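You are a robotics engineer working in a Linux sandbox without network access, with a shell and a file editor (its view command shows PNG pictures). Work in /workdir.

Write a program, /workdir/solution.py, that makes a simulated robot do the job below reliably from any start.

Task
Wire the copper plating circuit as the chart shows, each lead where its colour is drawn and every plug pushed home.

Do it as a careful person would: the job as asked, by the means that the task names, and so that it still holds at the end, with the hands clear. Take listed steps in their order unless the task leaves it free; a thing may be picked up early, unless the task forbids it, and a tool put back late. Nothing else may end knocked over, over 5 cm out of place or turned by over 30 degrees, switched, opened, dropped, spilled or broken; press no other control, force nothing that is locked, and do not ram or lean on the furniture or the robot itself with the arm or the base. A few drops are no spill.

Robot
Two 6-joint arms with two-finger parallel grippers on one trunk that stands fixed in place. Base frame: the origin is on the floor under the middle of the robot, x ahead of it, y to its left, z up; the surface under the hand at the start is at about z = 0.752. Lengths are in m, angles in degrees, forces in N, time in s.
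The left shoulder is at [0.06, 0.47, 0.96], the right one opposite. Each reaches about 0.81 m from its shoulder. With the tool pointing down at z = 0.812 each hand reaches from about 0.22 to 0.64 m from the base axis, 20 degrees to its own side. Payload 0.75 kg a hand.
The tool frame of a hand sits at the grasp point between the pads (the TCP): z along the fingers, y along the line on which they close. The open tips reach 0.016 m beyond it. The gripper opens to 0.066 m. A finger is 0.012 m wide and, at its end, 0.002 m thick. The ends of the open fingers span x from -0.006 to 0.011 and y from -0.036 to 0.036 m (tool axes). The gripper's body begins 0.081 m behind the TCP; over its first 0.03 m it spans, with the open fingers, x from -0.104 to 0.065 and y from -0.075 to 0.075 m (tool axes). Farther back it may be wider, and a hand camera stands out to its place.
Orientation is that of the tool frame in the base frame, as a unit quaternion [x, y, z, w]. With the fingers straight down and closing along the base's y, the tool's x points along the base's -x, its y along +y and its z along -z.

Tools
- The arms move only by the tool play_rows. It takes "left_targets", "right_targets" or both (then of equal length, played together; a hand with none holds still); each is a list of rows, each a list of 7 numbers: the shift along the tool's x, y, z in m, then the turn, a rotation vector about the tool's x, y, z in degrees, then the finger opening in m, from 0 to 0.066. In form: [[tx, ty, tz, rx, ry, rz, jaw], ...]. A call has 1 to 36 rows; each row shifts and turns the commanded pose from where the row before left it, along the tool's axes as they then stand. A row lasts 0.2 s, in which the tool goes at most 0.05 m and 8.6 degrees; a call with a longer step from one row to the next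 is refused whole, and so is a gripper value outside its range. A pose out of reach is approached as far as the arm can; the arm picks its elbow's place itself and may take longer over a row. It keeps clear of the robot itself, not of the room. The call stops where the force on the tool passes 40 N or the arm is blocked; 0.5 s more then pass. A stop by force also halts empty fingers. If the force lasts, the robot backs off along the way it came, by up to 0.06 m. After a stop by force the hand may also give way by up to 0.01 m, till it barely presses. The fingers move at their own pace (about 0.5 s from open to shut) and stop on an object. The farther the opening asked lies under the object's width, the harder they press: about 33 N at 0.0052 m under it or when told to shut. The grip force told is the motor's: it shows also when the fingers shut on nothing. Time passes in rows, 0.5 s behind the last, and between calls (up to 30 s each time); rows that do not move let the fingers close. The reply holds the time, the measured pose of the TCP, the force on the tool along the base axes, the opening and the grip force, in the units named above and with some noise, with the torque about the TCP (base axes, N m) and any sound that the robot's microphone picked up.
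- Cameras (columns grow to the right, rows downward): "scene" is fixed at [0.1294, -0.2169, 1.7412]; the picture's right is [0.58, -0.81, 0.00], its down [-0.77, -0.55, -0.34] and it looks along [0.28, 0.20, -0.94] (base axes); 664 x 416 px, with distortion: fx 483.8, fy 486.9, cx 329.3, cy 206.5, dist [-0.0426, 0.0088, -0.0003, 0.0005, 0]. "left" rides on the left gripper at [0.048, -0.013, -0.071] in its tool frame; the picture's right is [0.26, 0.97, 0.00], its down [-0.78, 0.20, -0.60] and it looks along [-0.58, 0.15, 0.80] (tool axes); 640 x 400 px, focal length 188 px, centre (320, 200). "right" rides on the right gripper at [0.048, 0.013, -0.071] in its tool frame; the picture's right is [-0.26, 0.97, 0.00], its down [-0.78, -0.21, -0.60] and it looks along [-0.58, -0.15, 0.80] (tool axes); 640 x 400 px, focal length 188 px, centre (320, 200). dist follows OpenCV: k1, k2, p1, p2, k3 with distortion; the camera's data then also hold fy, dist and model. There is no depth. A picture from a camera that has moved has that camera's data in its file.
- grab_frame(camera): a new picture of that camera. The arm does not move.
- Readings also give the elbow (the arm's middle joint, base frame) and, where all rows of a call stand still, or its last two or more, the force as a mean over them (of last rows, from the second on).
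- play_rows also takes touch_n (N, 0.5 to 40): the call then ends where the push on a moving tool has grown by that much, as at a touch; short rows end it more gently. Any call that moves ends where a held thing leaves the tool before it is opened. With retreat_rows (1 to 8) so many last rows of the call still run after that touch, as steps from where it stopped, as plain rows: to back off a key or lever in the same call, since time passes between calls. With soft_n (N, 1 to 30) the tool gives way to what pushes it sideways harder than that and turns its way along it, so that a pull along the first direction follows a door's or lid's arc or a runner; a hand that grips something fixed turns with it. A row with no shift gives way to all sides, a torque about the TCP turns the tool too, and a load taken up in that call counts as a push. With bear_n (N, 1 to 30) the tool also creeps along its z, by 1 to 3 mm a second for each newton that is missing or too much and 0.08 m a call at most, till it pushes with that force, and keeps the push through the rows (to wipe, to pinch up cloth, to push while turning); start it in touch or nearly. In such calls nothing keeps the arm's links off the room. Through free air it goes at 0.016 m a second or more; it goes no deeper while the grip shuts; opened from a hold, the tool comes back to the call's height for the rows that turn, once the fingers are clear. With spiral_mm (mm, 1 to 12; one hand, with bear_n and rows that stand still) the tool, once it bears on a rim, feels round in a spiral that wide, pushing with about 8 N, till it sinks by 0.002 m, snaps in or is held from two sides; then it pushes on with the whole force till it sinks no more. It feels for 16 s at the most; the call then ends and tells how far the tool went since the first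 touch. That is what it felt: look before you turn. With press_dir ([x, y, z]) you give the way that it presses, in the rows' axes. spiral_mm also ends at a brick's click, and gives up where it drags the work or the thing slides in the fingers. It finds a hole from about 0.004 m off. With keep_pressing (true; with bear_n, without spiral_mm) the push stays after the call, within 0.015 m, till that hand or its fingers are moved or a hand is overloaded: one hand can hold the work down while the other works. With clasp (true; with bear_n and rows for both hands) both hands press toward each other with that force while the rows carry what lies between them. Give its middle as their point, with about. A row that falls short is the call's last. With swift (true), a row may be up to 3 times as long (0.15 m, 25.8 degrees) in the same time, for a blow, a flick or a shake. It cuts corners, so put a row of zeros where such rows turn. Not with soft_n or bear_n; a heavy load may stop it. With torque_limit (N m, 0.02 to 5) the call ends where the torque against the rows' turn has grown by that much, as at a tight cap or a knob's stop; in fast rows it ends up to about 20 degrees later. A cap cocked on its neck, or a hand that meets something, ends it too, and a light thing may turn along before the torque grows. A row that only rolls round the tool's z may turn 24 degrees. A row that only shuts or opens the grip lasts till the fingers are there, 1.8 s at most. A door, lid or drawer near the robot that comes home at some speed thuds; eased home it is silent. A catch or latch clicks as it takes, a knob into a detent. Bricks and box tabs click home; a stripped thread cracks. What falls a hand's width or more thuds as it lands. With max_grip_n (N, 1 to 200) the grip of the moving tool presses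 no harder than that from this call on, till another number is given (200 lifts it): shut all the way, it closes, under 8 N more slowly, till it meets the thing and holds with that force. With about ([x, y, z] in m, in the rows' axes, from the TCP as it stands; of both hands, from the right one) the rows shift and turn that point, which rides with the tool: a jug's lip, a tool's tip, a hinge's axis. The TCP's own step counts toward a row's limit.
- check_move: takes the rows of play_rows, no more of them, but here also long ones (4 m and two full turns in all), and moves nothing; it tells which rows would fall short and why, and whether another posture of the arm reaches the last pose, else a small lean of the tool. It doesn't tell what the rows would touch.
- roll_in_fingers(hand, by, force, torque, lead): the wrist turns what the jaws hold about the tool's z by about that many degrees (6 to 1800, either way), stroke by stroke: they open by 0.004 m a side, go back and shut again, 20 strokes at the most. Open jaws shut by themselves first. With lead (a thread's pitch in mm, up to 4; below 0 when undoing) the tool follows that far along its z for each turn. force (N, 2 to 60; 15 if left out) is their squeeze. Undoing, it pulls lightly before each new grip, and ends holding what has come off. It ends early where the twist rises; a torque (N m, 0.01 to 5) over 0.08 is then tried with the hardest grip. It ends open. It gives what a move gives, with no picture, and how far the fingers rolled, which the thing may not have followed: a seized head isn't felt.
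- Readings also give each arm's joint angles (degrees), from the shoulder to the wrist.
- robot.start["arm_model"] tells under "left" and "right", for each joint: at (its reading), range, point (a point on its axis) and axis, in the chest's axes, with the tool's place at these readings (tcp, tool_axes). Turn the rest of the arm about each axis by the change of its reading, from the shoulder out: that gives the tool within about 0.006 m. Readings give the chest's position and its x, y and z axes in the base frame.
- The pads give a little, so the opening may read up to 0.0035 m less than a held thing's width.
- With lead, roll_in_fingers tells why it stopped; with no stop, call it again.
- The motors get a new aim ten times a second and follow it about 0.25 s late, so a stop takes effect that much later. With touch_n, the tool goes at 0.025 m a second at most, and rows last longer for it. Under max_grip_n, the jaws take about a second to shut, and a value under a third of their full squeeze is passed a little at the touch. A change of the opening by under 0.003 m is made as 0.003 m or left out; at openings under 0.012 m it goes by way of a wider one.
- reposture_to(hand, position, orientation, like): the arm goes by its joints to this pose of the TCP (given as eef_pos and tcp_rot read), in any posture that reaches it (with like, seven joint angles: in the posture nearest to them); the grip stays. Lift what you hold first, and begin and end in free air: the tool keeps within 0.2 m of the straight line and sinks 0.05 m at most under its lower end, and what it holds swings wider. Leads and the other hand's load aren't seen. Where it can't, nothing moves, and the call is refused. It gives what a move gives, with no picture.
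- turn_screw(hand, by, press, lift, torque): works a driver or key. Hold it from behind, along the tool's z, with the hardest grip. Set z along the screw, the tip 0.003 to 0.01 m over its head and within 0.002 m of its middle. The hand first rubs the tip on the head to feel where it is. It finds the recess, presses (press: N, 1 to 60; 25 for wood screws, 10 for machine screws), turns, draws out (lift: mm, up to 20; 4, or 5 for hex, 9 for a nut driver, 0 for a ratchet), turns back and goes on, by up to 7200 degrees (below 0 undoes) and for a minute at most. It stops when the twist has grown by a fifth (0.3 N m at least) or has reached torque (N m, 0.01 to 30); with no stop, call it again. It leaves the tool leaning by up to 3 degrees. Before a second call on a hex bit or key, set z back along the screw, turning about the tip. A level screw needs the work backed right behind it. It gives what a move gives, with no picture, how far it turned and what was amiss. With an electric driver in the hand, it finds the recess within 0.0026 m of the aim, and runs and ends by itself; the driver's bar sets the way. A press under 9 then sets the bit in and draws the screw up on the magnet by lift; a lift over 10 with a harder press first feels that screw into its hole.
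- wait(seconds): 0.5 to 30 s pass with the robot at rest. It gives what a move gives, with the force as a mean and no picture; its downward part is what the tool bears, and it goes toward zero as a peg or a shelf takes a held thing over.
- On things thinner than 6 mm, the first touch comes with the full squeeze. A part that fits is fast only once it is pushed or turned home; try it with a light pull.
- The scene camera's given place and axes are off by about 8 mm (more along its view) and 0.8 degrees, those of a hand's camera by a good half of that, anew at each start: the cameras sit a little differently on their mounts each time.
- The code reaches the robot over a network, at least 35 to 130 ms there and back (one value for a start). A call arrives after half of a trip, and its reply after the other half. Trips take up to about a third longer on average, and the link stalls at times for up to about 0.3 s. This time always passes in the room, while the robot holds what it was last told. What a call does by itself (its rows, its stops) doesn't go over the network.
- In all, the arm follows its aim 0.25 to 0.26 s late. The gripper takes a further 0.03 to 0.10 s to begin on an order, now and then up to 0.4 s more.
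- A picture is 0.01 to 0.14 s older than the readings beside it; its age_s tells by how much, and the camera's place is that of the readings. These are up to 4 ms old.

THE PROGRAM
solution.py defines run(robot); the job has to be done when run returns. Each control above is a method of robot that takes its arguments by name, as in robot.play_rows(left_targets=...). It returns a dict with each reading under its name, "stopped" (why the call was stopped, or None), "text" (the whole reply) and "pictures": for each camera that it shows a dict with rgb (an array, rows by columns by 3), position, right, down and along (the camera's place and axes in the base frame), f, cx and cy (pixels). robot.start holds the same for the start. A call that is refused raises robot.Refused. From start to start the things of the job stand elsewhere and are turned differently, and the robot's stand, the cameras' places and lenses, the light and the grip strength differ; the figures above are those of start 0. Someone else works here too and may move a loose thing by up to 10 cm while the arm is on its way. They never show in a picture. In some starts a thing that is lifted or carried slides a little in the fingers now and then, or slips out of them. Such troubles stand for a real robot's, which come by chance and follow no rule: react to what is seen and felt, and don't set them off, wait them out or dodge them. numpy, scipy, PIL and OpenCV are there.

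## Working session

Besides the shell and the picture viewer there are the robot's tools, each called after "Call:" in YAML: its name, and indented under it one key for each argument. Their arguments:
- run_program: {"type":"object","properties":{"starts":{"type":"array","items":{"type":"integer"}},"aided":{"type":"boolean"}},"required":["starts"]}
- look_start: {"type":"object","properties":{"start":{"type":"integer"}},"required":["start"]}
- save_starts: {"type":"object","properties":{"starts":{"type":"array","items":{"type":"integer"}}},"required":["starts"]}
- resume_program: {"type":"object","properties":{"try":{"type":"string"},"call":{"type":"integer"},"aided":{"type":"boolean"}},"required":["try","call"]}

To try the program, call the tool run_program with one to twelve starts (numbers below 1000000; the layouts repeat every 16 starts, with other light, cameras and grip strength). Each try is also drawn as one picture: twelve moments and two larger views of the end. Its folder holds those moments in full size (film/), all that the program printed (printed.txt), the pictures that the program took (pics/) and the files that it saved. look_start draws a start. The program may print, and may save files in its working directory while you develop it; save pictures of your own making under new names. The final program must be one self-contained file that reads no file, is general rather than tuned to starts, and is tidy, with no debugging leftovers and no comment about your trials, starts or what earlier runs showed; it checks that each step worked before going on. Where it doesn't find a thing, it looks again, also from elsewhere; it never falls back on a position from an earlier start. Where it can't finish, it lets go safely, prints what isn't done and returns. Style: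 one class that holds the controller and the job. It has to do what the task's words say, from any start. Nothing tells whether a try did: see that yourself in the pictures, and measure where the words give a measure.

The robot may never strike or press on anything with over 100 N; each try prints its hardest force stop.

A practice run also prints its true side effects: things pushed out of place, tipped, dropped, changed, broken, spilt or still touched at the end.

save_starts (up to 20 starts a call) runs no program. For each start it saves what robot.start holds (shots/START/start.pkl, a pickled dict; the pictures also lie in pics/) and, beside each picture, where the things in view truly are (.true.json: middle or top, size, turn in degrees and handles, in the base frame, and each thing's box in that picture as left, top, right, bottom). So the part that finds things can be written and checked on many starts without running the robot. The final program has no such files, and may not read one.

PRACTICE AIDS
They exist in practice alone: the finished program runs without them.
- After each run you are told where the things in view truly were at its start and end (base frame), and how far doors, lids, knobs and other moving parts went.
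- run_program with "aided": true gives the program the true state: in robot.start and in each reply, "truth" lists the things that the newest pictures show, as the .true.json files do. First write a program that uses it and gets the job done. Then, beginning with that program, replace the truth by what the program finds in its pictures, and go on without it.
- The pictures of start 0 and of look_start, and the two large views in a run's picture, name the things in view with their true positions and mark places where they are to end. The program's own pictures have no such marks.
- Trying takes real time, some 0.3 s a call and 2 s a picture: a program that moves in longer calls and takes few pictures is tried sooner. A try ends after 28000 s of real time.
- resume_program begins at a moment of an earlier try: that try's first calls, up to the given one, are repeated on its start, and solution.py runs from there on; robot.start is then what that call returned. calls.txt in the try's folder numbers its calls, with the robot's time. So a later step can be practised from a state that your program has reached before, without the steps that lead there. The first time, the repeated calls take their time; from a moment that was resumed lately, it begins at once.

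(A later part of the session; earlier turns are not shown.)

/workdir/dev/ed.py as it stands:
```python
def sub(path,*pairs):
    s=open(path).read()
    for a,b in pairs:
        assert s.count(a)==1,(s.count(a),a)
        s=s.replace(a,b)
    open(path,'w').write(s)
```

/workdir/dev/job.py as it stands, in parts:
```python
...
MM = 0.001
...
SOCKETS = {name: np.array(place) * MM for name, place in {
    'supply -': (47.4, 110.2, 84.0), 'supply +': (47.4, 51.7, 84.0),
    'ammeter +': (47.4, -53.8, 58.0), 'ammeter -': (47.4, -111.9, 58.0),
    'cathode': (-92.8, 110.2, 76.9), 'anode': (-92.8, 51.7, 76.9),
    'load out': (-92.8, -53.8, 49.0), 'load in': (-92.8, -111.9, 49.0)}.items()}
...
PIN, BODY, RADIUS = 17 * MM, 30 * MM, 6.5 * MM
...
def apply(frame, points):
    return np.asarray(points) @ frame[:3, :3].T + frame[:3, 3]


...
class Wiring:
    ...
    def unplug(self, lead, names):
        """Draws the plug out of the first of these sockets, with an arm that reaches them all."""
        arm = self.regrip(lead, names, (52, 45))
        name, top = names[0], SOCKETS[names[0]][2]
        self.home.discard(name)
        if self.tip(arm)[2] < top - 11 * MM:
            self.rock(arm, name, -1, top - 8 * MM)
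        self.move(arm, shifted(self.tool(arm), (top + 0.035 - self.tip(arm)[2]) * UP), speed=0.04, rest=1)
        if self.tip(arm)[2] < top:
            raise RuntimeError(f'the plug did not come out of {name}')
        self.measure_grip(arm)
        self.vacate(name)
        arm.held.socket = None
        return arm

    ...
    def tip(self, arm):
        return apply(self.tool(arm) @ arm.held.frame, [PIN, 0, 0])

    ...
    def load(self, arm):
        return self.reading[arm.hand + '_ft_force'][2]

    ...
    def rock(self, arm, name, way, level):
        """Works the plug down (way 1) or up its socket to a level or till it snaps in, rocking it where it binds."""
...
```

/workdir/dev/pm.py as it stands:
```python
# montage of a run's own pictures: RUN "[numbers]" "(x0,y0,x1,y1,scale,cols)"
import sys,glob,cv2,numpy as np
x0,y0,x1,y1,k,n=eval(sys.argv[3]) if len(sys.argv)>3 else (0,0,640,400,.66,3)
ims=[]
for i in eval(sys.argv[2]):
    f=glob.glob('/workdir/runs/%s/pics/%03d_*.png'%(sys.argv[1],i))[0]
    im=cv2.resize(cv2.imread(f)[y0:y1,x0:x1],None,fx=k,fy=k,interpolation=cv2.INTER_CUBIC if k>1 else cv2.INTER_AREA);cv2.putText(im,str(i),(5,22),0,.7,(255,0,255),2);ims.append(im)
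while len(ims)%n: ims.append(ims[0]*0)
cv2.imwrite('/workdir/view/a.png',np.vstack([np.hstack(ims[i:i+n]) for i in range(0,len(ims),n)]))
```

View /workdir/runs/071_start236/film.png

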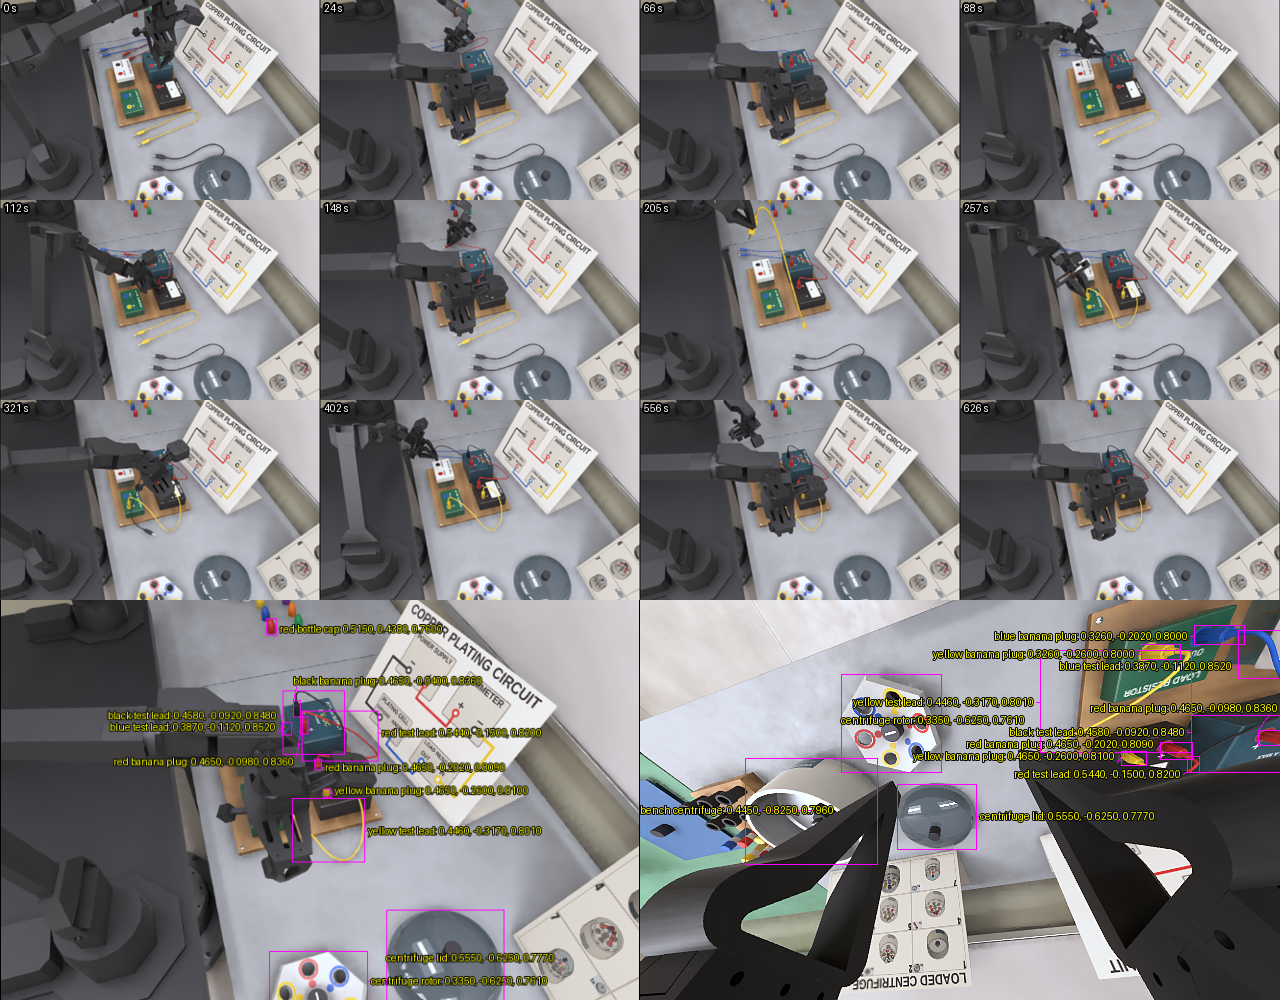

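```bash
cd /workdir; for s in 236 244 241; do echo == $s; grep -n -v "play_rows$\|grab_frame$" runs/071_start$s/calls.txt | head; ls runs/071_start$s/pics | grep png | tr '\n' ' ' | sed 's/.png//g'; echo; done; sed -n 1,130p runs/071_start236/calls.txt | awk '{printf "%s:%s:%s ", $1,$2,substr($4,1,1)}'
```

```text
== 236
52:52 81.8 s reposture_to
000_left 000_right 000_scene 004_right 008_left 010_left 012_left 015_left 019_left 023_left 030_left 032_left 035_left 050_left 055_right 057_right 071_right 073_right 079_right 081_right 084_right 086_right 103_right 107_left 109_left 112_left 116_left 119_left 126_left 130_left 132_left 135_left 137_left 156_left 159_right 162_right 164_right 170_right 174_right 181_right 183_right 185_right 198_right 200_right 203_right 205_right 210_right 213_right 216_right 218_right 220_right 236_right 238_right 240_right 243_right 248_right 251_right 258_right 262_right 268_right 270_right 272_right 275_right 277_right 279_right 292_right 294_right 297_right 299_right 305_right 308_right 316_right 319_right 321_right 323_right 326_right 351_right 354_left 356_left 358_left 362_left 365_left 368_left 370_left 372_left 384_left 401_left 404_right 406_right 414_right 416_right 418_right 420_right 432_right 443_right 456_right 460_left 463_left 465_left 469_left 472_left 474_left 476_left 478_left 489_left 508_left 511_right 515_left 
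== 244
292:292 388.5 s reposture_to
331:331 436.3 s reposture_to
336:336 443.0 s reposture_to
000_left 000_right 000_scene 004_right 008_left 010_left 013_left 015_left 021_left 024_left 031_left 034_left 036_left 062_left 065_left 067_left 069_left 074_left 078_left 085_left 089_left 092_left 094_left 096_left 116_left 120_right 122_right 124_right 129_right 132_right 139_right 141_right 144_right 160_right 163_right 165_right 167_right 171_right 175_right 177_right 179_right 182_right 196_right 198_right 200_right 203_right 207_right 210_right 217_right 220_right 226_right 228_right 231_right 250_right 252_right 254_right 256_right 261_right 264_right 266_right 268_right 270_right 293_right 296_left 298_left 300_left 304_left 308_left 314_left 317_left 319_left 322_left 334_left 337_left 339_left 344_left 347_left 353_left 358_left 360_left 362_left 364_left 382_right 384_right 403_right 406_left 409_left 411_left 416_left 419_left 422_left 424_left 426_left 447_left 450_right 454_left 
== 241
125:125 167.9 s reposture_to
000_left 000_right 000_scene 004_right 008_left 010_left 012_left 015_left 019_left 023_left 030_left 032_left 035_left 051_left 056_right 058_right 063_right 066_right 068_right 070_right 096_right 100_left 102_left 105_left 109_left 113_left 120_left 123_left 130_left 133_left 141_left 152_left 154_left 156_left 161_left 165_left 173_left 176_left 179_left 181_left 183_left 209_left 213_right 215_right 217_right 221_right 224_right 231_right 233_right 235_right 255_right 257_right 260_right 262_right 266_right 269_right 272_right 274_right 276_right 290_right 292_right 294_right 296_right 304_right 307_right 309_right 311_right 313_right 340_right 343_right 345_right 347_right 352_right 355_right 363_right 366_right 368_right 370_right 372_right 388_right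 406_right 439_right 442_left 444_left 446_left 450_left 453_left 456_left 458_left 460_left 474_left 476_left 479_left 481_left 486_left 489_left 491_left 493_left 495_left 514_left 517_right 520_left 
1:5.0:p 2:7.8:p 3:7.8:g 4:11.0:p 5:13.8:p 6:13.8:g 7:15.4:p 8:15.5:g 9:17.5:p 10:17.6:g 11:18.9:p 12:19.0:g 13:20.4:p 14:21.4:p 15:22.4:p 16:22.5:g 17:24.1:p 18:25.5:p 19:25.6:g 20:31.8:p 21:35.6:p 22:40.8:p 23:43.3:p 24:43.4:g 25:45.4:p 26:45.5:g 27:48.0:p 28:48.1:g 29:50.1:p 30:50.9:p 31:52.1:p 32:52.9:p 33:53.8:p 34:54.5:p 35:55.3:p 36:56.1:p 37:56.9:p 38:57.8:p 39:59.2:p 40:60.6:p 41:60.6:g 42:65.8:p 43:71.6:p 44:71.7:g 45:73.3:p 46:73.4:g 47:75.3:p 48:76.4:p 49:77.3:p 50:78.9:p 51:80.9:p 52:81.8:r 53:82.8:p 54:85.2:p 55:86.6:p 56:87.8:p 57:87.9:g 58:89.5:p 59:89.6:g 60:91.2:p 61:92.2:p 62:93.8:p 63:95.7:p 64:95.8:g 65:98.6:p 66:98.7:g 67:100.5:p 68:100.5:g 69:102.3:p 70:102.4:g 71:104.2:p 72:105.2:p 73:105.9:p 74:106.7:p 75:107.5:p 76:108.3:p 77:109.0:p 78:109.8:p 79:110.6:p 80:111.4:p 81:112.3:p 82:113.3:p 83:114.9:p 84:116.3:p 85:116.3:g 86:123.2:p 87:126.0:p 88:126.1:g 89:128.5:p 90:128.5:g 91:130.3:p 92:130.3:g 93:131.8:p 94:132.8:p 95:133.8:p 96:133.8:g 97:135.5:p 98:136.9:p 99:136.9:g 100:140.2:p 101:141.8:p 102:142.8:p 103:144.8:p 104:146.3:p 105:146.4:g 106:148.1:p 107:149.4:p 108:149.5:g 109:155.3:p 110:155.4:g 111:157.1:p 112:157.2:g 113:159.0:p 114:159.1:g 115:161.0:p 116:162.0:p 117:163.2:p 118:163.9:p 119:164.7:p 120:165.5:p 121:166.3:p 122:167.0:p 123:167.8:p 124:168.7:p 125:169.5:p 126:170.2:p 127:171.0:p 128:172.2:p 129:173.8:p 130:175.1:p 
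```

```bash
cd /workdir; cat > solution.py <<'E'
def run(robot):
    s = robot.start
    print({k: v for k, v in s.items() if k.startswith(('right_', 'left_')) and 'elbow' not in k or k in ('clock', 'stopped')})
    print([l for l in s['text'].split('\n') if not l.startswith(('left_', 'right_', 'chest', 'clock'))])
    for c in ('right', 'left'):
        r = robot.grab_frame(camera=c)
        print([(t['name'], t['centre'], t.get('tilt')) for t in r.get('truth', []) if 'banana' in t['name'] and t['centre'][2] > 0.76])
E
python3 dev/pm.py 071_start236 "[35,50,55,57,71,73,79,103]" "(160,0,480,280,1,4)"
```

```text
(no output)
```

Call:
resume_program:
  try: "071_start236"
  call: 50
  aided: true

```text
start 236: the program ran to its end; ended at 79 s after 2 calls; force stops 0; side effects: pl red plug a is still touched; picture: runs/072_start236/film.png
truly, at the start (base frame, m): red test lead middle [0.522, 0.131, 0.743]; red banana plug middle [0.38, 0.102, 0.747], turned -69.0 degrees; red banana plug middle [0.394, 0.06, 0.747], turned -68.0 degrees; yellow test lead middle [0.484, -0.357, 0.743]; yellow banana plug middle [0.339, -0.362, 0.747], turned -79.0 degrees; yellow banana plug middle [0.347, -0.405, 0.747], turned -79.0 degrees; blue test lead middle [0.422, 0.162, 0.743]; blue banana plug middle [0.275, 0.17, 0.747], turned -85.0 degrees; blue banana plug middle [0.282, 0.126, 0.747], turned -84.0 degrees; black test lead middle [0.509, -0.515, 0.742]; black banana plug middle [0.381, -0.475, 0.747], turned -118.0 degrees; black banana plug middle [0.361, -0.514, 0.747], turned -118.0 degrees; centrifuge rotor middle [0.335, -0.625, 0.761], turned -90.0 degrees; centrifuge lid middle [0.555, -0.625, 0.777], turned -90.0 degrees
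truly, at the end (base frame, m): red test lead middle [0.523, -0.031, 0.794]; red banana plug middle [0.465, -0.098, 0.842], turned -125.0 degrees; red banana plug middle [0.387, 0.11, 0.747], turned 50.0 degrees; yellow test lead middle [0.484, -0.357, 0.743]; yellow banana plug middle [0.339, -0.362, 0.747], turned -79.0 degrees; yellow banana plug middle [0.347, -0.405, 0.747], turned -79.0 degrees; blue test lead middle [0.409, 0.102, 0.742]; blue banana plug middle [0.276, 0.173, 0.747], turned -113.0 degrees; blue banana plug middle [0.273, 0.132, 0.747], turned -110.0 degrees; black test lead middle [0.509, -0.515, 0.742]; black banana plug middle [0.381, -0.475, 0.747], turned -118.0 degrees; black banana plug middle [0.361, -0.514, 0.747], turned -118.0 degrees; wiring chart middle [0.751, -0.158, 0.873], turned -79.0 degrees; red bottle cap middle [0.515, 0.438, 0.76], turned -90.0 degrees; blue bottle cap middle [0.515, 0.513, 0.76], turned -90.0 degrees
{'stopped': None, 'clock': 78.9, 'left_eef_pos': [0.3122, 0.2171, 1.0269], 'left_tcp_rot': [-0.036, 0.998, -0.019, -0.047], 'left_ft_force': [2.1, -2.4, 0.4], 'left_mean force': [2.27, -2.27, -0.26], 'left_wrist_torque': [-0.07, -0.09, 0.0], 'left_gripper_width': 0.028, 'left_finger_force': 0.1, 'left_joint angles': [42.1, 1.4, 0.0, 94.9, 5.4, 86.1, 45.7], 'right_eef_pos': [0.4535, -0.0896, 0.8593], 'right_tcp_rot': [-0.016, 0.896, 0.003, 0.445], 'right_ft_force': [7.0, 7.5, -0.5], 'right_mean force': [5.85, 6.64, -0.26], 'right_wrist_torque': [0.08, -0.19, -0.02], 'right_gripper_width': 0.0126, 'right_finger_force': 32.9, 'right_joint angles': [58.1, 33.8, 0.0, 97.0, -75.4, 43.4, 112.3]}
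["right joints allow a turn about the tool's z of: [60.0, -280.0]"]
[('red banana plug', [0.465, -0.098, 0.842], 1)]
[('red banana plug', [0.465, -0.098, 0.842], 1)]
```

Call:
resume_program:
  try: "071_start236"
  call: 51
  aided: true

```text
start 236: the program ran to its end; ended at 81 s after 2 calls; force stops 0; side effects: pl red plug a is still touched; picture: runs/073_start236/film.png
truly, at the start (base frame, m): red test lead middle [0.522, 0.131, 0.743]; red banana plug middle [0.38, 0.102, 0.747], turned -69.0 degrees; red banana plug middle [0.394, 0.06, 0.747], turned -68.0 degrees; yellow test lead middle [0.484, -0.357, 0.743]; yellow banana plug middle [0.339, -0.362, 0.747], turned -79.0 degrees; yellow banana plug middle [0.347, -0.405, 0.747], turned -79.0 degrees; blue test lead middle [0.422, 0.162, 0.743]; blue banana plug middle [0.275, 0.17, 0.747], turned -85.0 degrees; blue banana plug middle [0.282, 0.126, 0.747], turned -84.0 degrees; black test lead middle [0.509, -0.515, 0.742]; black banana plug middle [0.381, -0.475, 0.747], turned -118.0 degrees; black banana plug middle [0.361, -0.514, 0.747], turned -118.0 degrees; centrifuge rotor middle [0.335, -0.625, 0.761], turned -90.0 degrees; centrifuge lid middle [0.555, -0.625, 0.777], turned -90.0 degrees
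truly, at the end (base frame, m): red test lead middle [0.52, -0.032, 0.795]; red banana plug middle [0.463, -0.099, 0.843], turned -130.0 degrees; red banana plug middle [0.387, 0.11, 0.747], turned 50.0 degrees; yellow test lead middle [0.484, -0.357, 0.743]; yellow banana plug middle [0.339, -0.362, 0.747], turned -79.0 degrees; yellow banana plug middle [0.347, -0.405, 0.747], turned -79.0 degrees; blue test lead middle [0.409, 0.102, 0.742]; blue banana plug middle [0.276, 0.173, 0.747], turned -113.0 degrees; blue banana plug middle [0.273, 0.132, 0.747], turned -110.0 degrees; black test lead middle [0.509, -0.515, 0.742]; black banana plug middle [0.381, -0.475, 0.747], turned -118.0 degrees; black banana plug middle [0.361, -0.514, 0.747], turned -118.0 degrees; wiring chart middle [0.751, -0.158, 0.873], turned -79.0 degrees; red bottle cap middle [0.515, 0.438, 0.76], turned -90.0 degrees; blue bottle cap middle [0.515, 0.513, 0.76], turned -90.0 degrees
{'stopped': None, 'clock': 80.9, 'left_eef_pos': [0.3121, 0.2172, 1.027], 'left_tcp_rot': [-0.036, 0.998, -0.019, -0.047], 'left_ft_force': [1.9, -2.3, 0.3], 'left_wrist_torque': [-0.04, -0.07, 0.02], 'left_gripper_width': 0.028, 'left_finger_force': 0.1, 'left_joint angles': [42.1, 1.3, 0.0, 94.9, 5.4, 86.1, 45.7], 'right_eef_pos': [0.4503, -0.0903, 0.8618], 'right_tcp_rot': [-0.029, 0.905, -0.017, 0.425], 'right_ft_force': [19.6, 18.3, -28.1], 'right_wrist_torque': [0.53, 0.06, 0.31], 'right_gripper_width': 0.0126, 'right_finger_force': 33.0, 'right_joint angles': [58.1, 33.4, 0.0, 95.4, -69.4, 44.5, 104.4]}
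["right joints allow a turn about the tool's z of: [70.0, -280.0]"]
[('red banana plug', [0.463, -0.099, 0.843], 6)]
[('red banana plug', [0.463, -0.099, 0.843], 6)]
```

View /workdir/view/a.png

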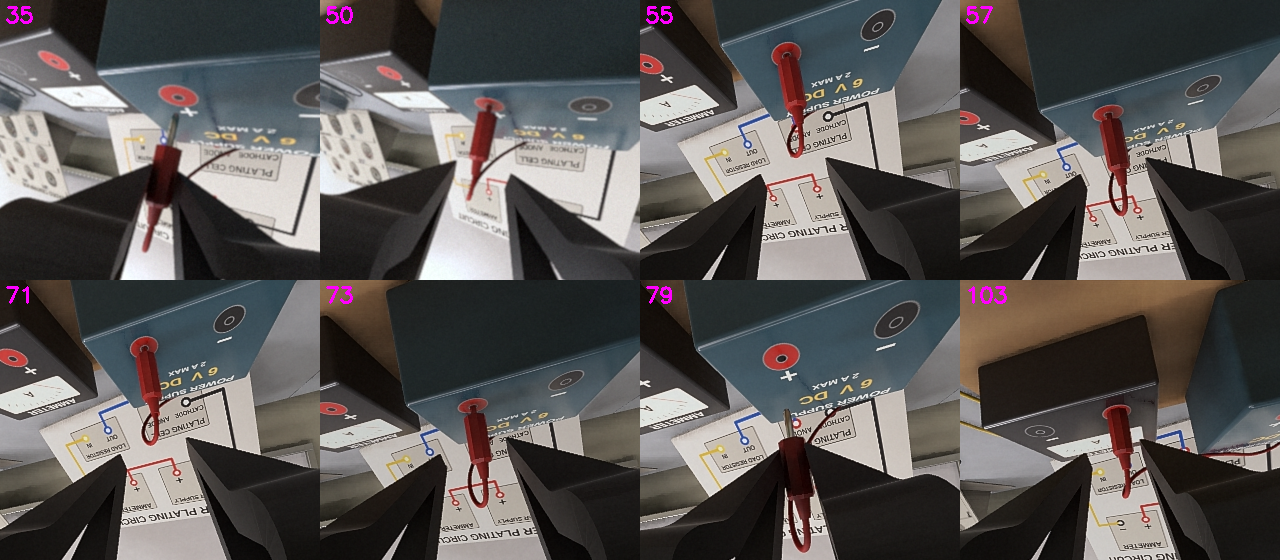

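```bash
cd /workdir; python3 - <<'E'
import sys; sys.path.insert(0,'dev')
from ed import sub
sub('/workdir/dev/src/e_job.py',("""        if self.tip(arm)[2] < top - 11 * MM:
            self.rock(arm, name, -1, top - 8 * MM)
""","""        self.rock(arm, name, -1, top - 7 * MM)
"""))
E
sh dev/build.sh; cp dev/head_full.py solution.py
cat > /tmp/lift.py <<'E'
import sys,pickle,glob,re
sys.path.insert(0,'/workdir/dev')
from job import *
for d in sorted(glob.glob('/workdir/runs/%s_start*'%sys.argv[1])):
    V=pickle.load(open(d+'/views.pkl','rb'));H=pickle.load(open(d+'/hist.pkl','rb'))
    print(d[-3:],'max force %.0f'%max(norm(h['r'][h['hand']+'_ft_force']) for h in H))
    for a,b in zip(V,V[1:]):
        if b['held'] and not a['held'] and a['hand']==b['hand']:
            hs=[h for h in H if a['call']<h['n']<b['call']]
            tips=[apply(h['tool']@b['held']['frame'],[PIN,0,0]) for h in hs]
            name=min(SOCKETS,key=lambda n:norm(SOCKETS[n]-tips[0]))
            if norm(SOCKETS[name]-tips[0])>0.025: continue
            print('   ',a['hand'][0],b['held']['colour'][:3],name.ljust(9),' '.join('%.1f/%.0f(%.0f)'%((SOCKETS[name][2]-t[2])*1e3,h['r'][h['hand']+'_ft_force'][2],norm(h['r'][h['hand']+'_ft_force'])) for h,t in zip(hs,tips)))
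E
python3 /tmp/lift.py 064; python3 dev/pm.py 071_start244 "[270,293,296,300,304,308,314,317,319,322,334,337,339,344,347]" "(0,0,640,400,.5,4)"; sed -n 280,340p runs/071_start244/calls.txt | awk '{printf "%s:%s:%s ", $1,$2,substr($4,1,1)}'
```

```text
212 max force 35
213 max force 24
214 max force 30
    r red supply +  8.8/2(8) 8.9/2(8) -30.6/-4(4)
215 max force 21
    r red supply +  8.9/1(8) 8.8/4(6) -34.0/-2(2)
    r blu anode     9.2/2(6) 9.0/5(9) -37.5/-4(5)
216 max force 19
    l bla cathode   12.7/2(4) 9.5/-4(5) 9.5/0(3) -37.6/-4(4)
217 max force 29
    l bla cathode   9.7/2(5) 9.7/5(10) -39.4/-5(5)
218 max force 31
    r red supply +  9.3/2(7) 9.4/4(9) -33.8/-4(4)
219 max force 27
    r blu anode     9.4/2(6) 8.9/4(10) -33.3/-4(5)
220 max force 25
    r red supply +  9.6/1(6) 9.4/3(7) -33.2/-4(5)
    r blu anode     8.2/2(3) 9.1/-2(6) 8.9/0(6) -35.3/-4(4)
221 max force 26
    r red supply +  8.1/3(5) 8.4/2(7) -33.3/-4(5)
    r blu anode     12.2/2(2) 8.8/-4(4) 8.3/0(2) -34.7/-3(4)
222 max force 34
    r red supply +  11.1/3(6) 10.0/-4(4) 6.8/-4(6) 6.4/0(6) 5.6/1(1) -31.2/-5(5)
    r blu anode     11.9/2(6) 11.0/-4(7) 9.3/-4(7) 9.1/-1(7) -34.0/-5(5)
223 max force 26
280:369.9:g 281:371.7:p 282:371.8:g 283:373.7:p 284:378.9:p 285:380.5:p 286:381.5:p 287:382.4:p 288:383.4:p 289:385.0:p 290:386.4:p 291:387.7:p 292:388.5:r 293:390.0:p 294:390.0:g 295:393.4:p 296:393.5:g 297:395.2:p 298:395.3:g 299:396.6:p 300:397.5:p 301:398.5:p 302:399.5:p 303:399.5:g 304:401.2:p 305:402.4:p 306:402.4:g 307:406.3:p 308:407.8:p 309:408.8:p 310:410.2:p 311:411.4:p 312:411.4:g 313:412.8:p 314:414.4:p 315:415.5:p 316:415.6:g 317:422.7:p 318:422.7:g 319:424.8:p 320:424.8:g 321:427.6:p 322:427.7:g 323:429.9:p 324:430.8:p 325:431.6:p 326:432.4:p 327:433.2:p 328:434.0:p 329:434.7:p 330:435.5:p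 331:436.3:r 332:437.3:p 333:439.5:p 334:440.8:p 335:442.2:p 336:443.0:r 337:448.7:p 338:453.7:p 339:453.7:g 340:455.5:p 
```

View /workdir/view/a.png

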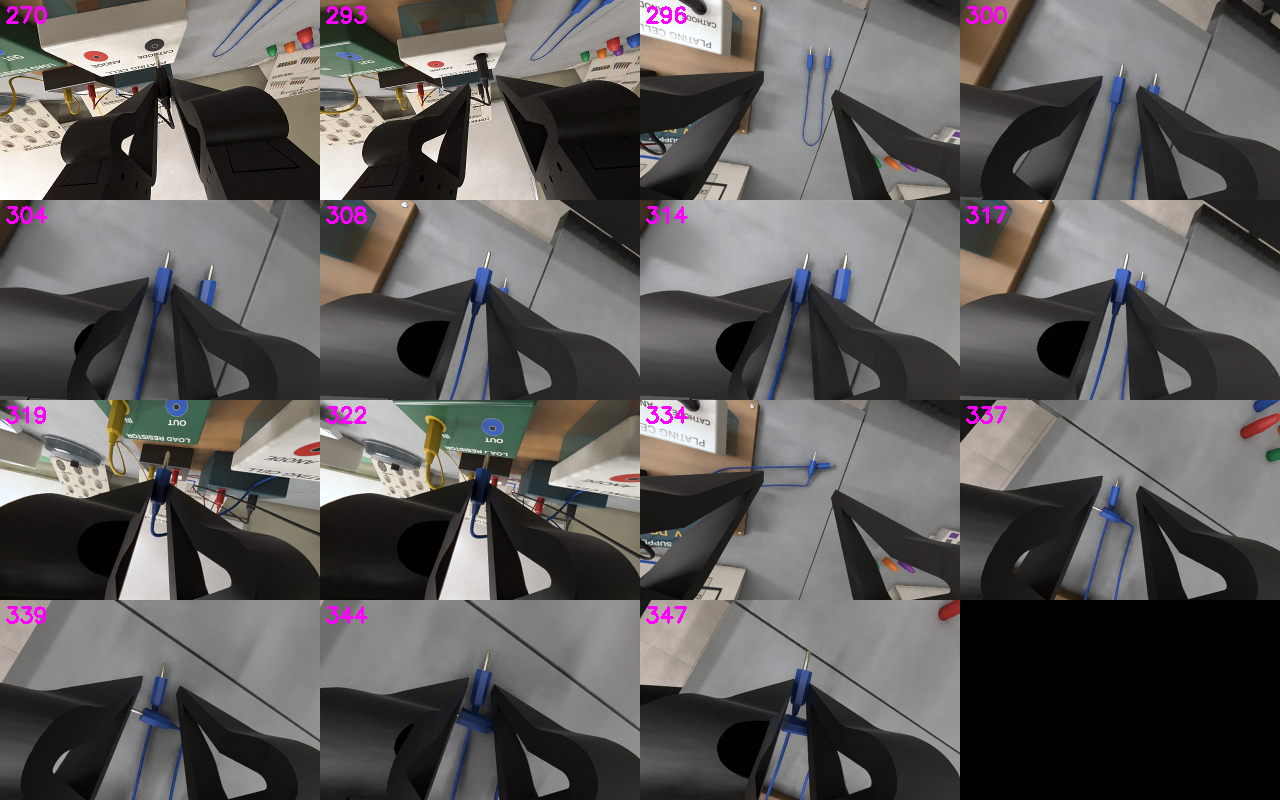

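Call:
run_program:
  starts: [236,226,220,221,237,215]
  aided: false

```text
start 236: the program ran to its end; ended at 656 s after 514 calls; force stops 0; side effects: none; picture: runs/074_start236/film.png
truly, at the start (base frame, m): red test lead middle [0.522, 0.131, 0.743]; red banana plug middle [0.38, 0.102, 0.747], turned -69.0 degrees; red banana plug middle [0.394, 0.06, 0.747], turned -68.0 degrees; yellow test lead middle [0.484, -0.357, 0.743]; yellow banana plug middle [0.339, -0.362, 0.747], turned -79.0 degrees; yellow banana plug middle [0.347, -0.405, 0.747], turned -79.0 degrees; blue test lead middle [0.422, 0.162, 0.743]; blue banana plug middle [0.275, 0.17, 0.747], turned -85.0 degrees; blue banana plug middle [0.282, 0.126, 0.747], turned -84.0 degrees; black test lead middle [0.509, -0.515, 0.742]; black banana plug middle [0.381, -0.475, 0.747], turned -118.0 degrees; black banana plug middle [0.361, -0.514, 0.747], turned -118.0 degrees; centrifuge rotor middle [0.335, -0.625, 0.761], turned -90.0 degrees; centrifuge lid middle [0.555, -0.625, 0.777], turned -90.0 degrees
truly, at the end (base frame, m): red test lead middle [0.543, -0.148, 0.818]; red banana plug middle [0.465, -0.202, 0.81], turned -135.0 degrees; red banana plug middle [0.465, -0.098, 0.836], turned 59.0 degrees; yellow test lead middle [0.45, -0.313, 0.804]; yellow banana plug middle [0.465, -0.26, 0.81], turned -95.0 degrees; yellow banana plug middle [0.326, -0.26, 0.8], turned -60.0 degrees; blue test lead middle [0.396, -0.117, 0.851]; blue banana plug middle [0.326, -0.098, 0.828], turned -165.0 degrees; blue banana plug middle [0.326, -0.202, 0.8], turned -88.0 degrees; black test lead middle [0.461, -0.094, 0.847]; black banana plug middle [0.465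, -0.04, 0.836], turned -89.0 degrees; black banana plug middle [0.326, -0.04, 0.828], turned -70.0 degrees; centrifuge rotor middle [0.335, -0.625, 0.761], turned -90.0 degrees; centrifuge lid middle [0.555, -0.625, 0.777], turned -90.0 degrees; red bottle cap middle [0.515, 0.438, 0.76], turned -90.0 degrees; bench centrifuge middle [0.445, -0.825, 0.796], turned -90.0 degrees
 home 8, calls 514, clock 656, real 1378 []

start 226: the program ran to its end; ended at 566 s after 447 calls; force stops 0; side effects: none; picture: runs/074_start226/film.png
truly, at the start (base frame, m): red test lead middle [0.591, 0.305, 0.743]; red banana plug middle [0.452, 0.263, 0.747], turned -64.0 degrees; red banana plug middle [0.471, 0.223, 0.747], turned -65.0 degrees; yellow test lead middle [0.613, -0.201, 0.742]; yellow banana plug middle [0.466, -0.211, 0.747], turned -68.0 degrees; yellow banana plug middle [0.482, -0.252, 0.747], turned -68.0 degrees; blue test lead middle [0.495, 0.3, 0.743]; blue banana plug middle [0.365, 0.33, 0.747], turned -115.0 degrees; blue banana plug middle [0.346, 0.29, 0.747], turned -115.0 degrees; black test lead middle [0.541, -0.289, 0.743]; black banana plug middle [0.397, -0.274, 0.747], turned -87.0 degrees; black banana plug middle [0.399, -0.318, 0.747], turned -87.0 degrees; centrifuge rotor middle [0.385, -0.475, 0.761], turned -90.0 degrees
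truly, at the end (base frame, m): red test lead middle [0.596, 0.002, 0.814]; red banana plug middle [0.515, 0.052, 0.836], turned -153.0 degrees; red banana plug middle [0.515, -0.052, 0.81], turned -116.0 degrees; yellow test lead middle [0.49, -0.157, 0.802]; yellow banana plug middle [0.515, -0.11, 0.81], turned -91.0 degrees; yellow banana plug middle [0.376, -0.11, 0.799], turned 5.0 degrees; blue test lead middle [0.443, 0.04, 0.822]; blue banana plug middle [0.376, 0.052, 0.828], turned -89.0 degrees; blue banana plug middle [0.376, -0.052, 0.8], turned -116.0 degrees; black test lead middle [0.491, 0.067, 0.837]; black banana plug middle [0.515, 0.11, 0.836], turned -49.0 degrees; black banana plug middle [0.376, 0.11, 0.828], turned 86.0 degrees; centrifuge rotor middle [0.385, -0.475, 0.761], turned -90.0 degrees; centrifuge lid middle [0.605, -0.475, 0.777], turned -90.0 degrees; red bottle cap middle [0.565, 0.588, 0.76], turned -90.0 degrees; bench centrifuge middle [0.495, -0.675, 0.796], turned -90.0 degrees
 home 8, calls 447, clock 566, real 1169 []

start 220: the program ran to its end; ended at 608 s after 446 calls; force stops 0; side effects: none; picture: runs/074_start220/film.png
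truly, at the start (base frame, m): red test lead middle [0.522, 0.132, 0.743]; red banana plug middle [0.38, 0.103, 0.747], turned -69.0 degrees; red banana plug middle [0.394, 0.06, 0.747], turned -68.0 degrees; yellow test lead middle [0.485, -0.357, 0.743]; yellow banana plug middle [0.339, -0.362, 0.747], turned -79.0 degrees; yellow banana plug middle [0.347, -0.405, 0.747], turned -79.0 degrees; blue test lead middle [0.421, 0.162, 0.743]; blue banana plug middle [0.275, 0.17, 0.747], turned -85.0 degrees; blue banana plug middle [0.282, 0.126, 0.747], turned -84.0 degrees; black test lead middle [0.509, -0.515, 0.742]; black banana plug middle [0.382, -0.475, 0.747], turned -118.0 degrees; black banana plug middle [0.361, -0.514, 0.747], turned -118.0 degrees
truly, at the end (base frame, m): red test lead middle [0.543, -0.148, 0.818]; red banana plug middle [0.465, -0.202, 0.81], turned -132.0 degrees; red banana plug middle [0.465, -0.098, 0.836], turned 55.0 degrees; yellow test lead middle [0.444, -0.32, 0.803]; yellow banana plug middle [0.465, -0.26, 0.81], turned -100.0 degrees; yellow banana plug middle [0.326, -0.26, 0.8], turned -60.0 degrees; blue test lead middle [0.394, -0.135, 0.856]; blue banana plug middle [0.326, -0.098, 0.828], turned -162.0 degrees; blue banana plug middle [0.326, -0.202, 0.8], turned -124.0 degrees; black test lead middle [0.459, -0.09, 0.85]; black banana plug middle [0.465, -0.04, 0.836], turned -89.0 degrees; black banana plug middle [0.326, -0.04, 0.828], turned 25.0 degrees; centrifuge rotor middle [0.335, -0.625, 0.761], turned -90.0 degrees; centrifuge lid middle [0.555, -0.625, 0.777], turned -90.0 degrees; red bottle cap middle [0.515, 0.438, 0.76], turned -90.0 degrees; bench centrifuge middle [0.445, -0.825, 0.796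], turned -90.0 degrees
 home 8, calls 446, clock 608, real 1244 []

start 221: the program ran to its end; ended at 570 s after 429 calls; force stops 0; side effects: none; picture: runs/074_start221/film.png
truly, at the start (base frame, m): red test lead middle [0.519, 0.06, 0.742]; red banana plug middle [0.387, 0.11, 0.747], turned -111.0 degrees; red banana plug middle [0.371, 0.069, 0.747], turned -111.0 degrees; yellow test lead middle [0.525, -0.386, 0.743]; yellow banana plug middle [0.42, -0.37, 0.747], turned -102.0 degrees; yellow banana plug middle [0.411, -0.413, 0.747], turned -102.0 degrees; blue test lead middle [0.443, 0.18, 0.743]; blue banana plug middle [0.299, 0.199, 0.747], turned -89.0 degrees; blue banana plug middle [0.3, 0.155, 0.747], turned -89.0 degrees; black test lead middle [0.452, -0.41, 0.743]; black banana plug middle [0.311, -0.375, 0.747], turned -95.0 degrees; black banana plug middle [0.307, -0.418, 0.747], turned -95.0 degrees
truly, at the end (base frame, m): red test lead middle [0.54, -0.138, 0.817]; red banana plug middle [0.465, -0.202, 0.81], turned -122.0 degrees; red banana plug middle [0.465, -0.098, 0.836], turned 93.0 degrees; yellow test lead middle [0.464, -0.276, 0.817]; yellow banana plug middle [0.465, -0.26, 0.81], turned -104.0 degrees; yellow banana plug middle [0.326, -0.26, 0.8], turned -59.0 degrees; blue test lead middle [0.387, -0.118, 0.822]; blue banana plug middle [0.326, -0.098, 0.828], turned -161.0 degrees; blue banana plug middle [0.326, -0.202, 0.8], turned -89.0 degrees; black test lead middle [0.446, -0.1, 0.837]; black banana plug middle [0.465, -0.04, 0.836], turned -89.0 degrees; black banana plug middle [0.326, -0.04, 0.828], turned -104.0 degrees; centrifuge rotor middle [0.335, -0.625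, 0.761], turned -90.0 degrees; centrifuge lid middle [0.555, -0.625, 0.777], turned -90.0 degrees; red bottle cap middle [0.515, 0.438, 0.76], turned -90.0 degrees; bench centrifuge middle [0.445, -0.825, 0.796], turned -90.0 degrees
 home 8, calls 429, clock 570, real 1208 []

start 237: the program ran to its end; ended at 656 s after 451 calls; force stops 0; side effects: none; picture: runs/074_start237/film.png
truly, at the start (base frame, m): red test lead middle [0.519, 0.06, 0.742]; red banana plug middle [0.387, 0.11, 0.747], turned -111.0 degrees; red banana plug middle [0.371, 0.069, 0.747], turned -111.0 degrees; yellow test lead middle [0.525, -0.386, 0.743]; yellow banana plug middle [0.42, -0.37, 0.747], turned -102.0 degrees; yellow banana plug middle [0.411, -0.413, 0.747], turned -102.0 degrees; blue test lead middle [0.443, 0.18, 0.743]; blue banana plug middle [0.299, 0.199, 0.747], turned -89.0 degrees; blue banana plug middle [0.3, 0.155, 0.747], turned -89.0 degrees; black test lead middle [0.452, -0.41, 0.743]; black banana plug middle [0.311, -0.375, 0.747], turned -95.0 degrees; black banana plug middle [0.307, -0.418, 0.747], turned -95.0 degrees
truly, at the end (base frame, m): red test lead middle [0.544, -0.153, 0.818]; red banana plug middle [0.465, -0.202, 0.81], turned -122.0 degrees; red banana plug middle [0.465, -0.098, 0.835], turned 65.0 degrees; yellow test lead middle [0.396, -0.273, 0.807]; yellow banana plug middle [0.465, -0.26, 0.81], turned -105.0 degrees; yellow banana plug middle [0.326, -0.26, 0.8], turned -7.0 degrees; blue test lead middle [0.397, -0.116, 0.854]; blue banana plug middle [0.326, -0.098, 0.828], turned -160.0 degrees; blue banana plug middle [0.326, -0.202, 0.8], turned -93.0 degrees; black test lead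 middle [0.458, -0.09, 0.854]; black banana plug middle [0.465, -0.04, 0.836], turned -89.0 degrees; black banana plug middle [0.326, -0.04, 0.828], turned 74.0 degrees; centrifuge rotor middle [0.335, -0.625, 0.761], turned -90.0 degrees; centrifuge lid middle [0.555, -0.625, 0.777], turned -90.0 degrees; red bottle cap middle [0.515, 0.438, 0.76], turned -90.0 degrees; bench centrifuge middle [0.445, -0.825, 0.796], turned -90.0 degrees
 home 8, calls 451, clock 656, real 1342 ['yellow lead: the fingers did not get the plug']

start 215: the program ran to its end; ended at 518 s after 363 calls; force stops 0; side effects: none; picture: runs/074_start215/film.png
truly, at the start (base frame, m): red test lead middle [0.526, 0.115, 0.743]; red banana plug middle [0.386, 0.155, 0.747], turned -97.0 degrees; red banana plug middle [0.381, 0.111, 0.747], turned -97.0 degrees; yellow test lead middle [0.465, -0.329, 0.743]; yellow banana plug middle [0.325, -0.309, 0.747], turned -88.0 degrees; yellow banana plug middle [0.317, -0.354, 0.747], turned -86.0 degrees; blue test lead middle [0.381, 0.175, 0.742]; blue banana plug middle [0.288, 0.145, 0.747], turned -120.0 degrees; blue banana plug middle [0.267, 0.107, 0.747], turned -120.0 degrees; black test lead middle [0.494, -0.375, 0.743]; black banana plug middle [0.357, -0.423, 0.747], turned -62.0 degrees; black banana plug middle [0.378, -0.462, 0.747], turned -62.0 degrees; wiring chart middle [0.714, -0.166, 0.873], turned -92.0 degrees
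truly, at the end (base frame, m): red test lead middle [0.548, -0.096, 0.827]; red banana plug middle [0.465, -0.048, 0.836], turned -155.0 degrees; red banana plug middle [0.465, -0.152, 0.81], turned -155.0 degrees; yellow test lead middle [0.443, -0.269, 0.803]; yellow banana plug middle [0.465, -0.21, 0.81], turned -97.0 degrees; yellow banana plug middle [0.326, -0.21, 0.8], turned -94.0 degrees; blue test lead middle [0.342, -0.052, 0.842]; blue banana plug middle [0.326, -0.152, 0.8], turned -91.0 degrees; blue banana plug middle [0.326, -0.048, 0.828], turned 96.0 degrees; black test lead middle [0.456, -0.047, 0.841]; black banana plug middle [0.465, 0.01, 0.836], turned -79.0 degrees; black banana plug middle [0.326, 0.01, 0.828], turned -44.0 degrees; centrifuge rotor middle [0.335, -0.575, 0.761], turned -90.0 degrees; centrifuge lid middle [0.555, -0.575, 0.777], turned -90.0 degrees; red bottle cap middle [0.515, 0.488, 0.76], turned -90.0 degrees; bench centrifuge middle [0.445, -0.775, 0.796], turned -90.0 degrees
 home 8, calls 363, clock 518, real 1080 []
```

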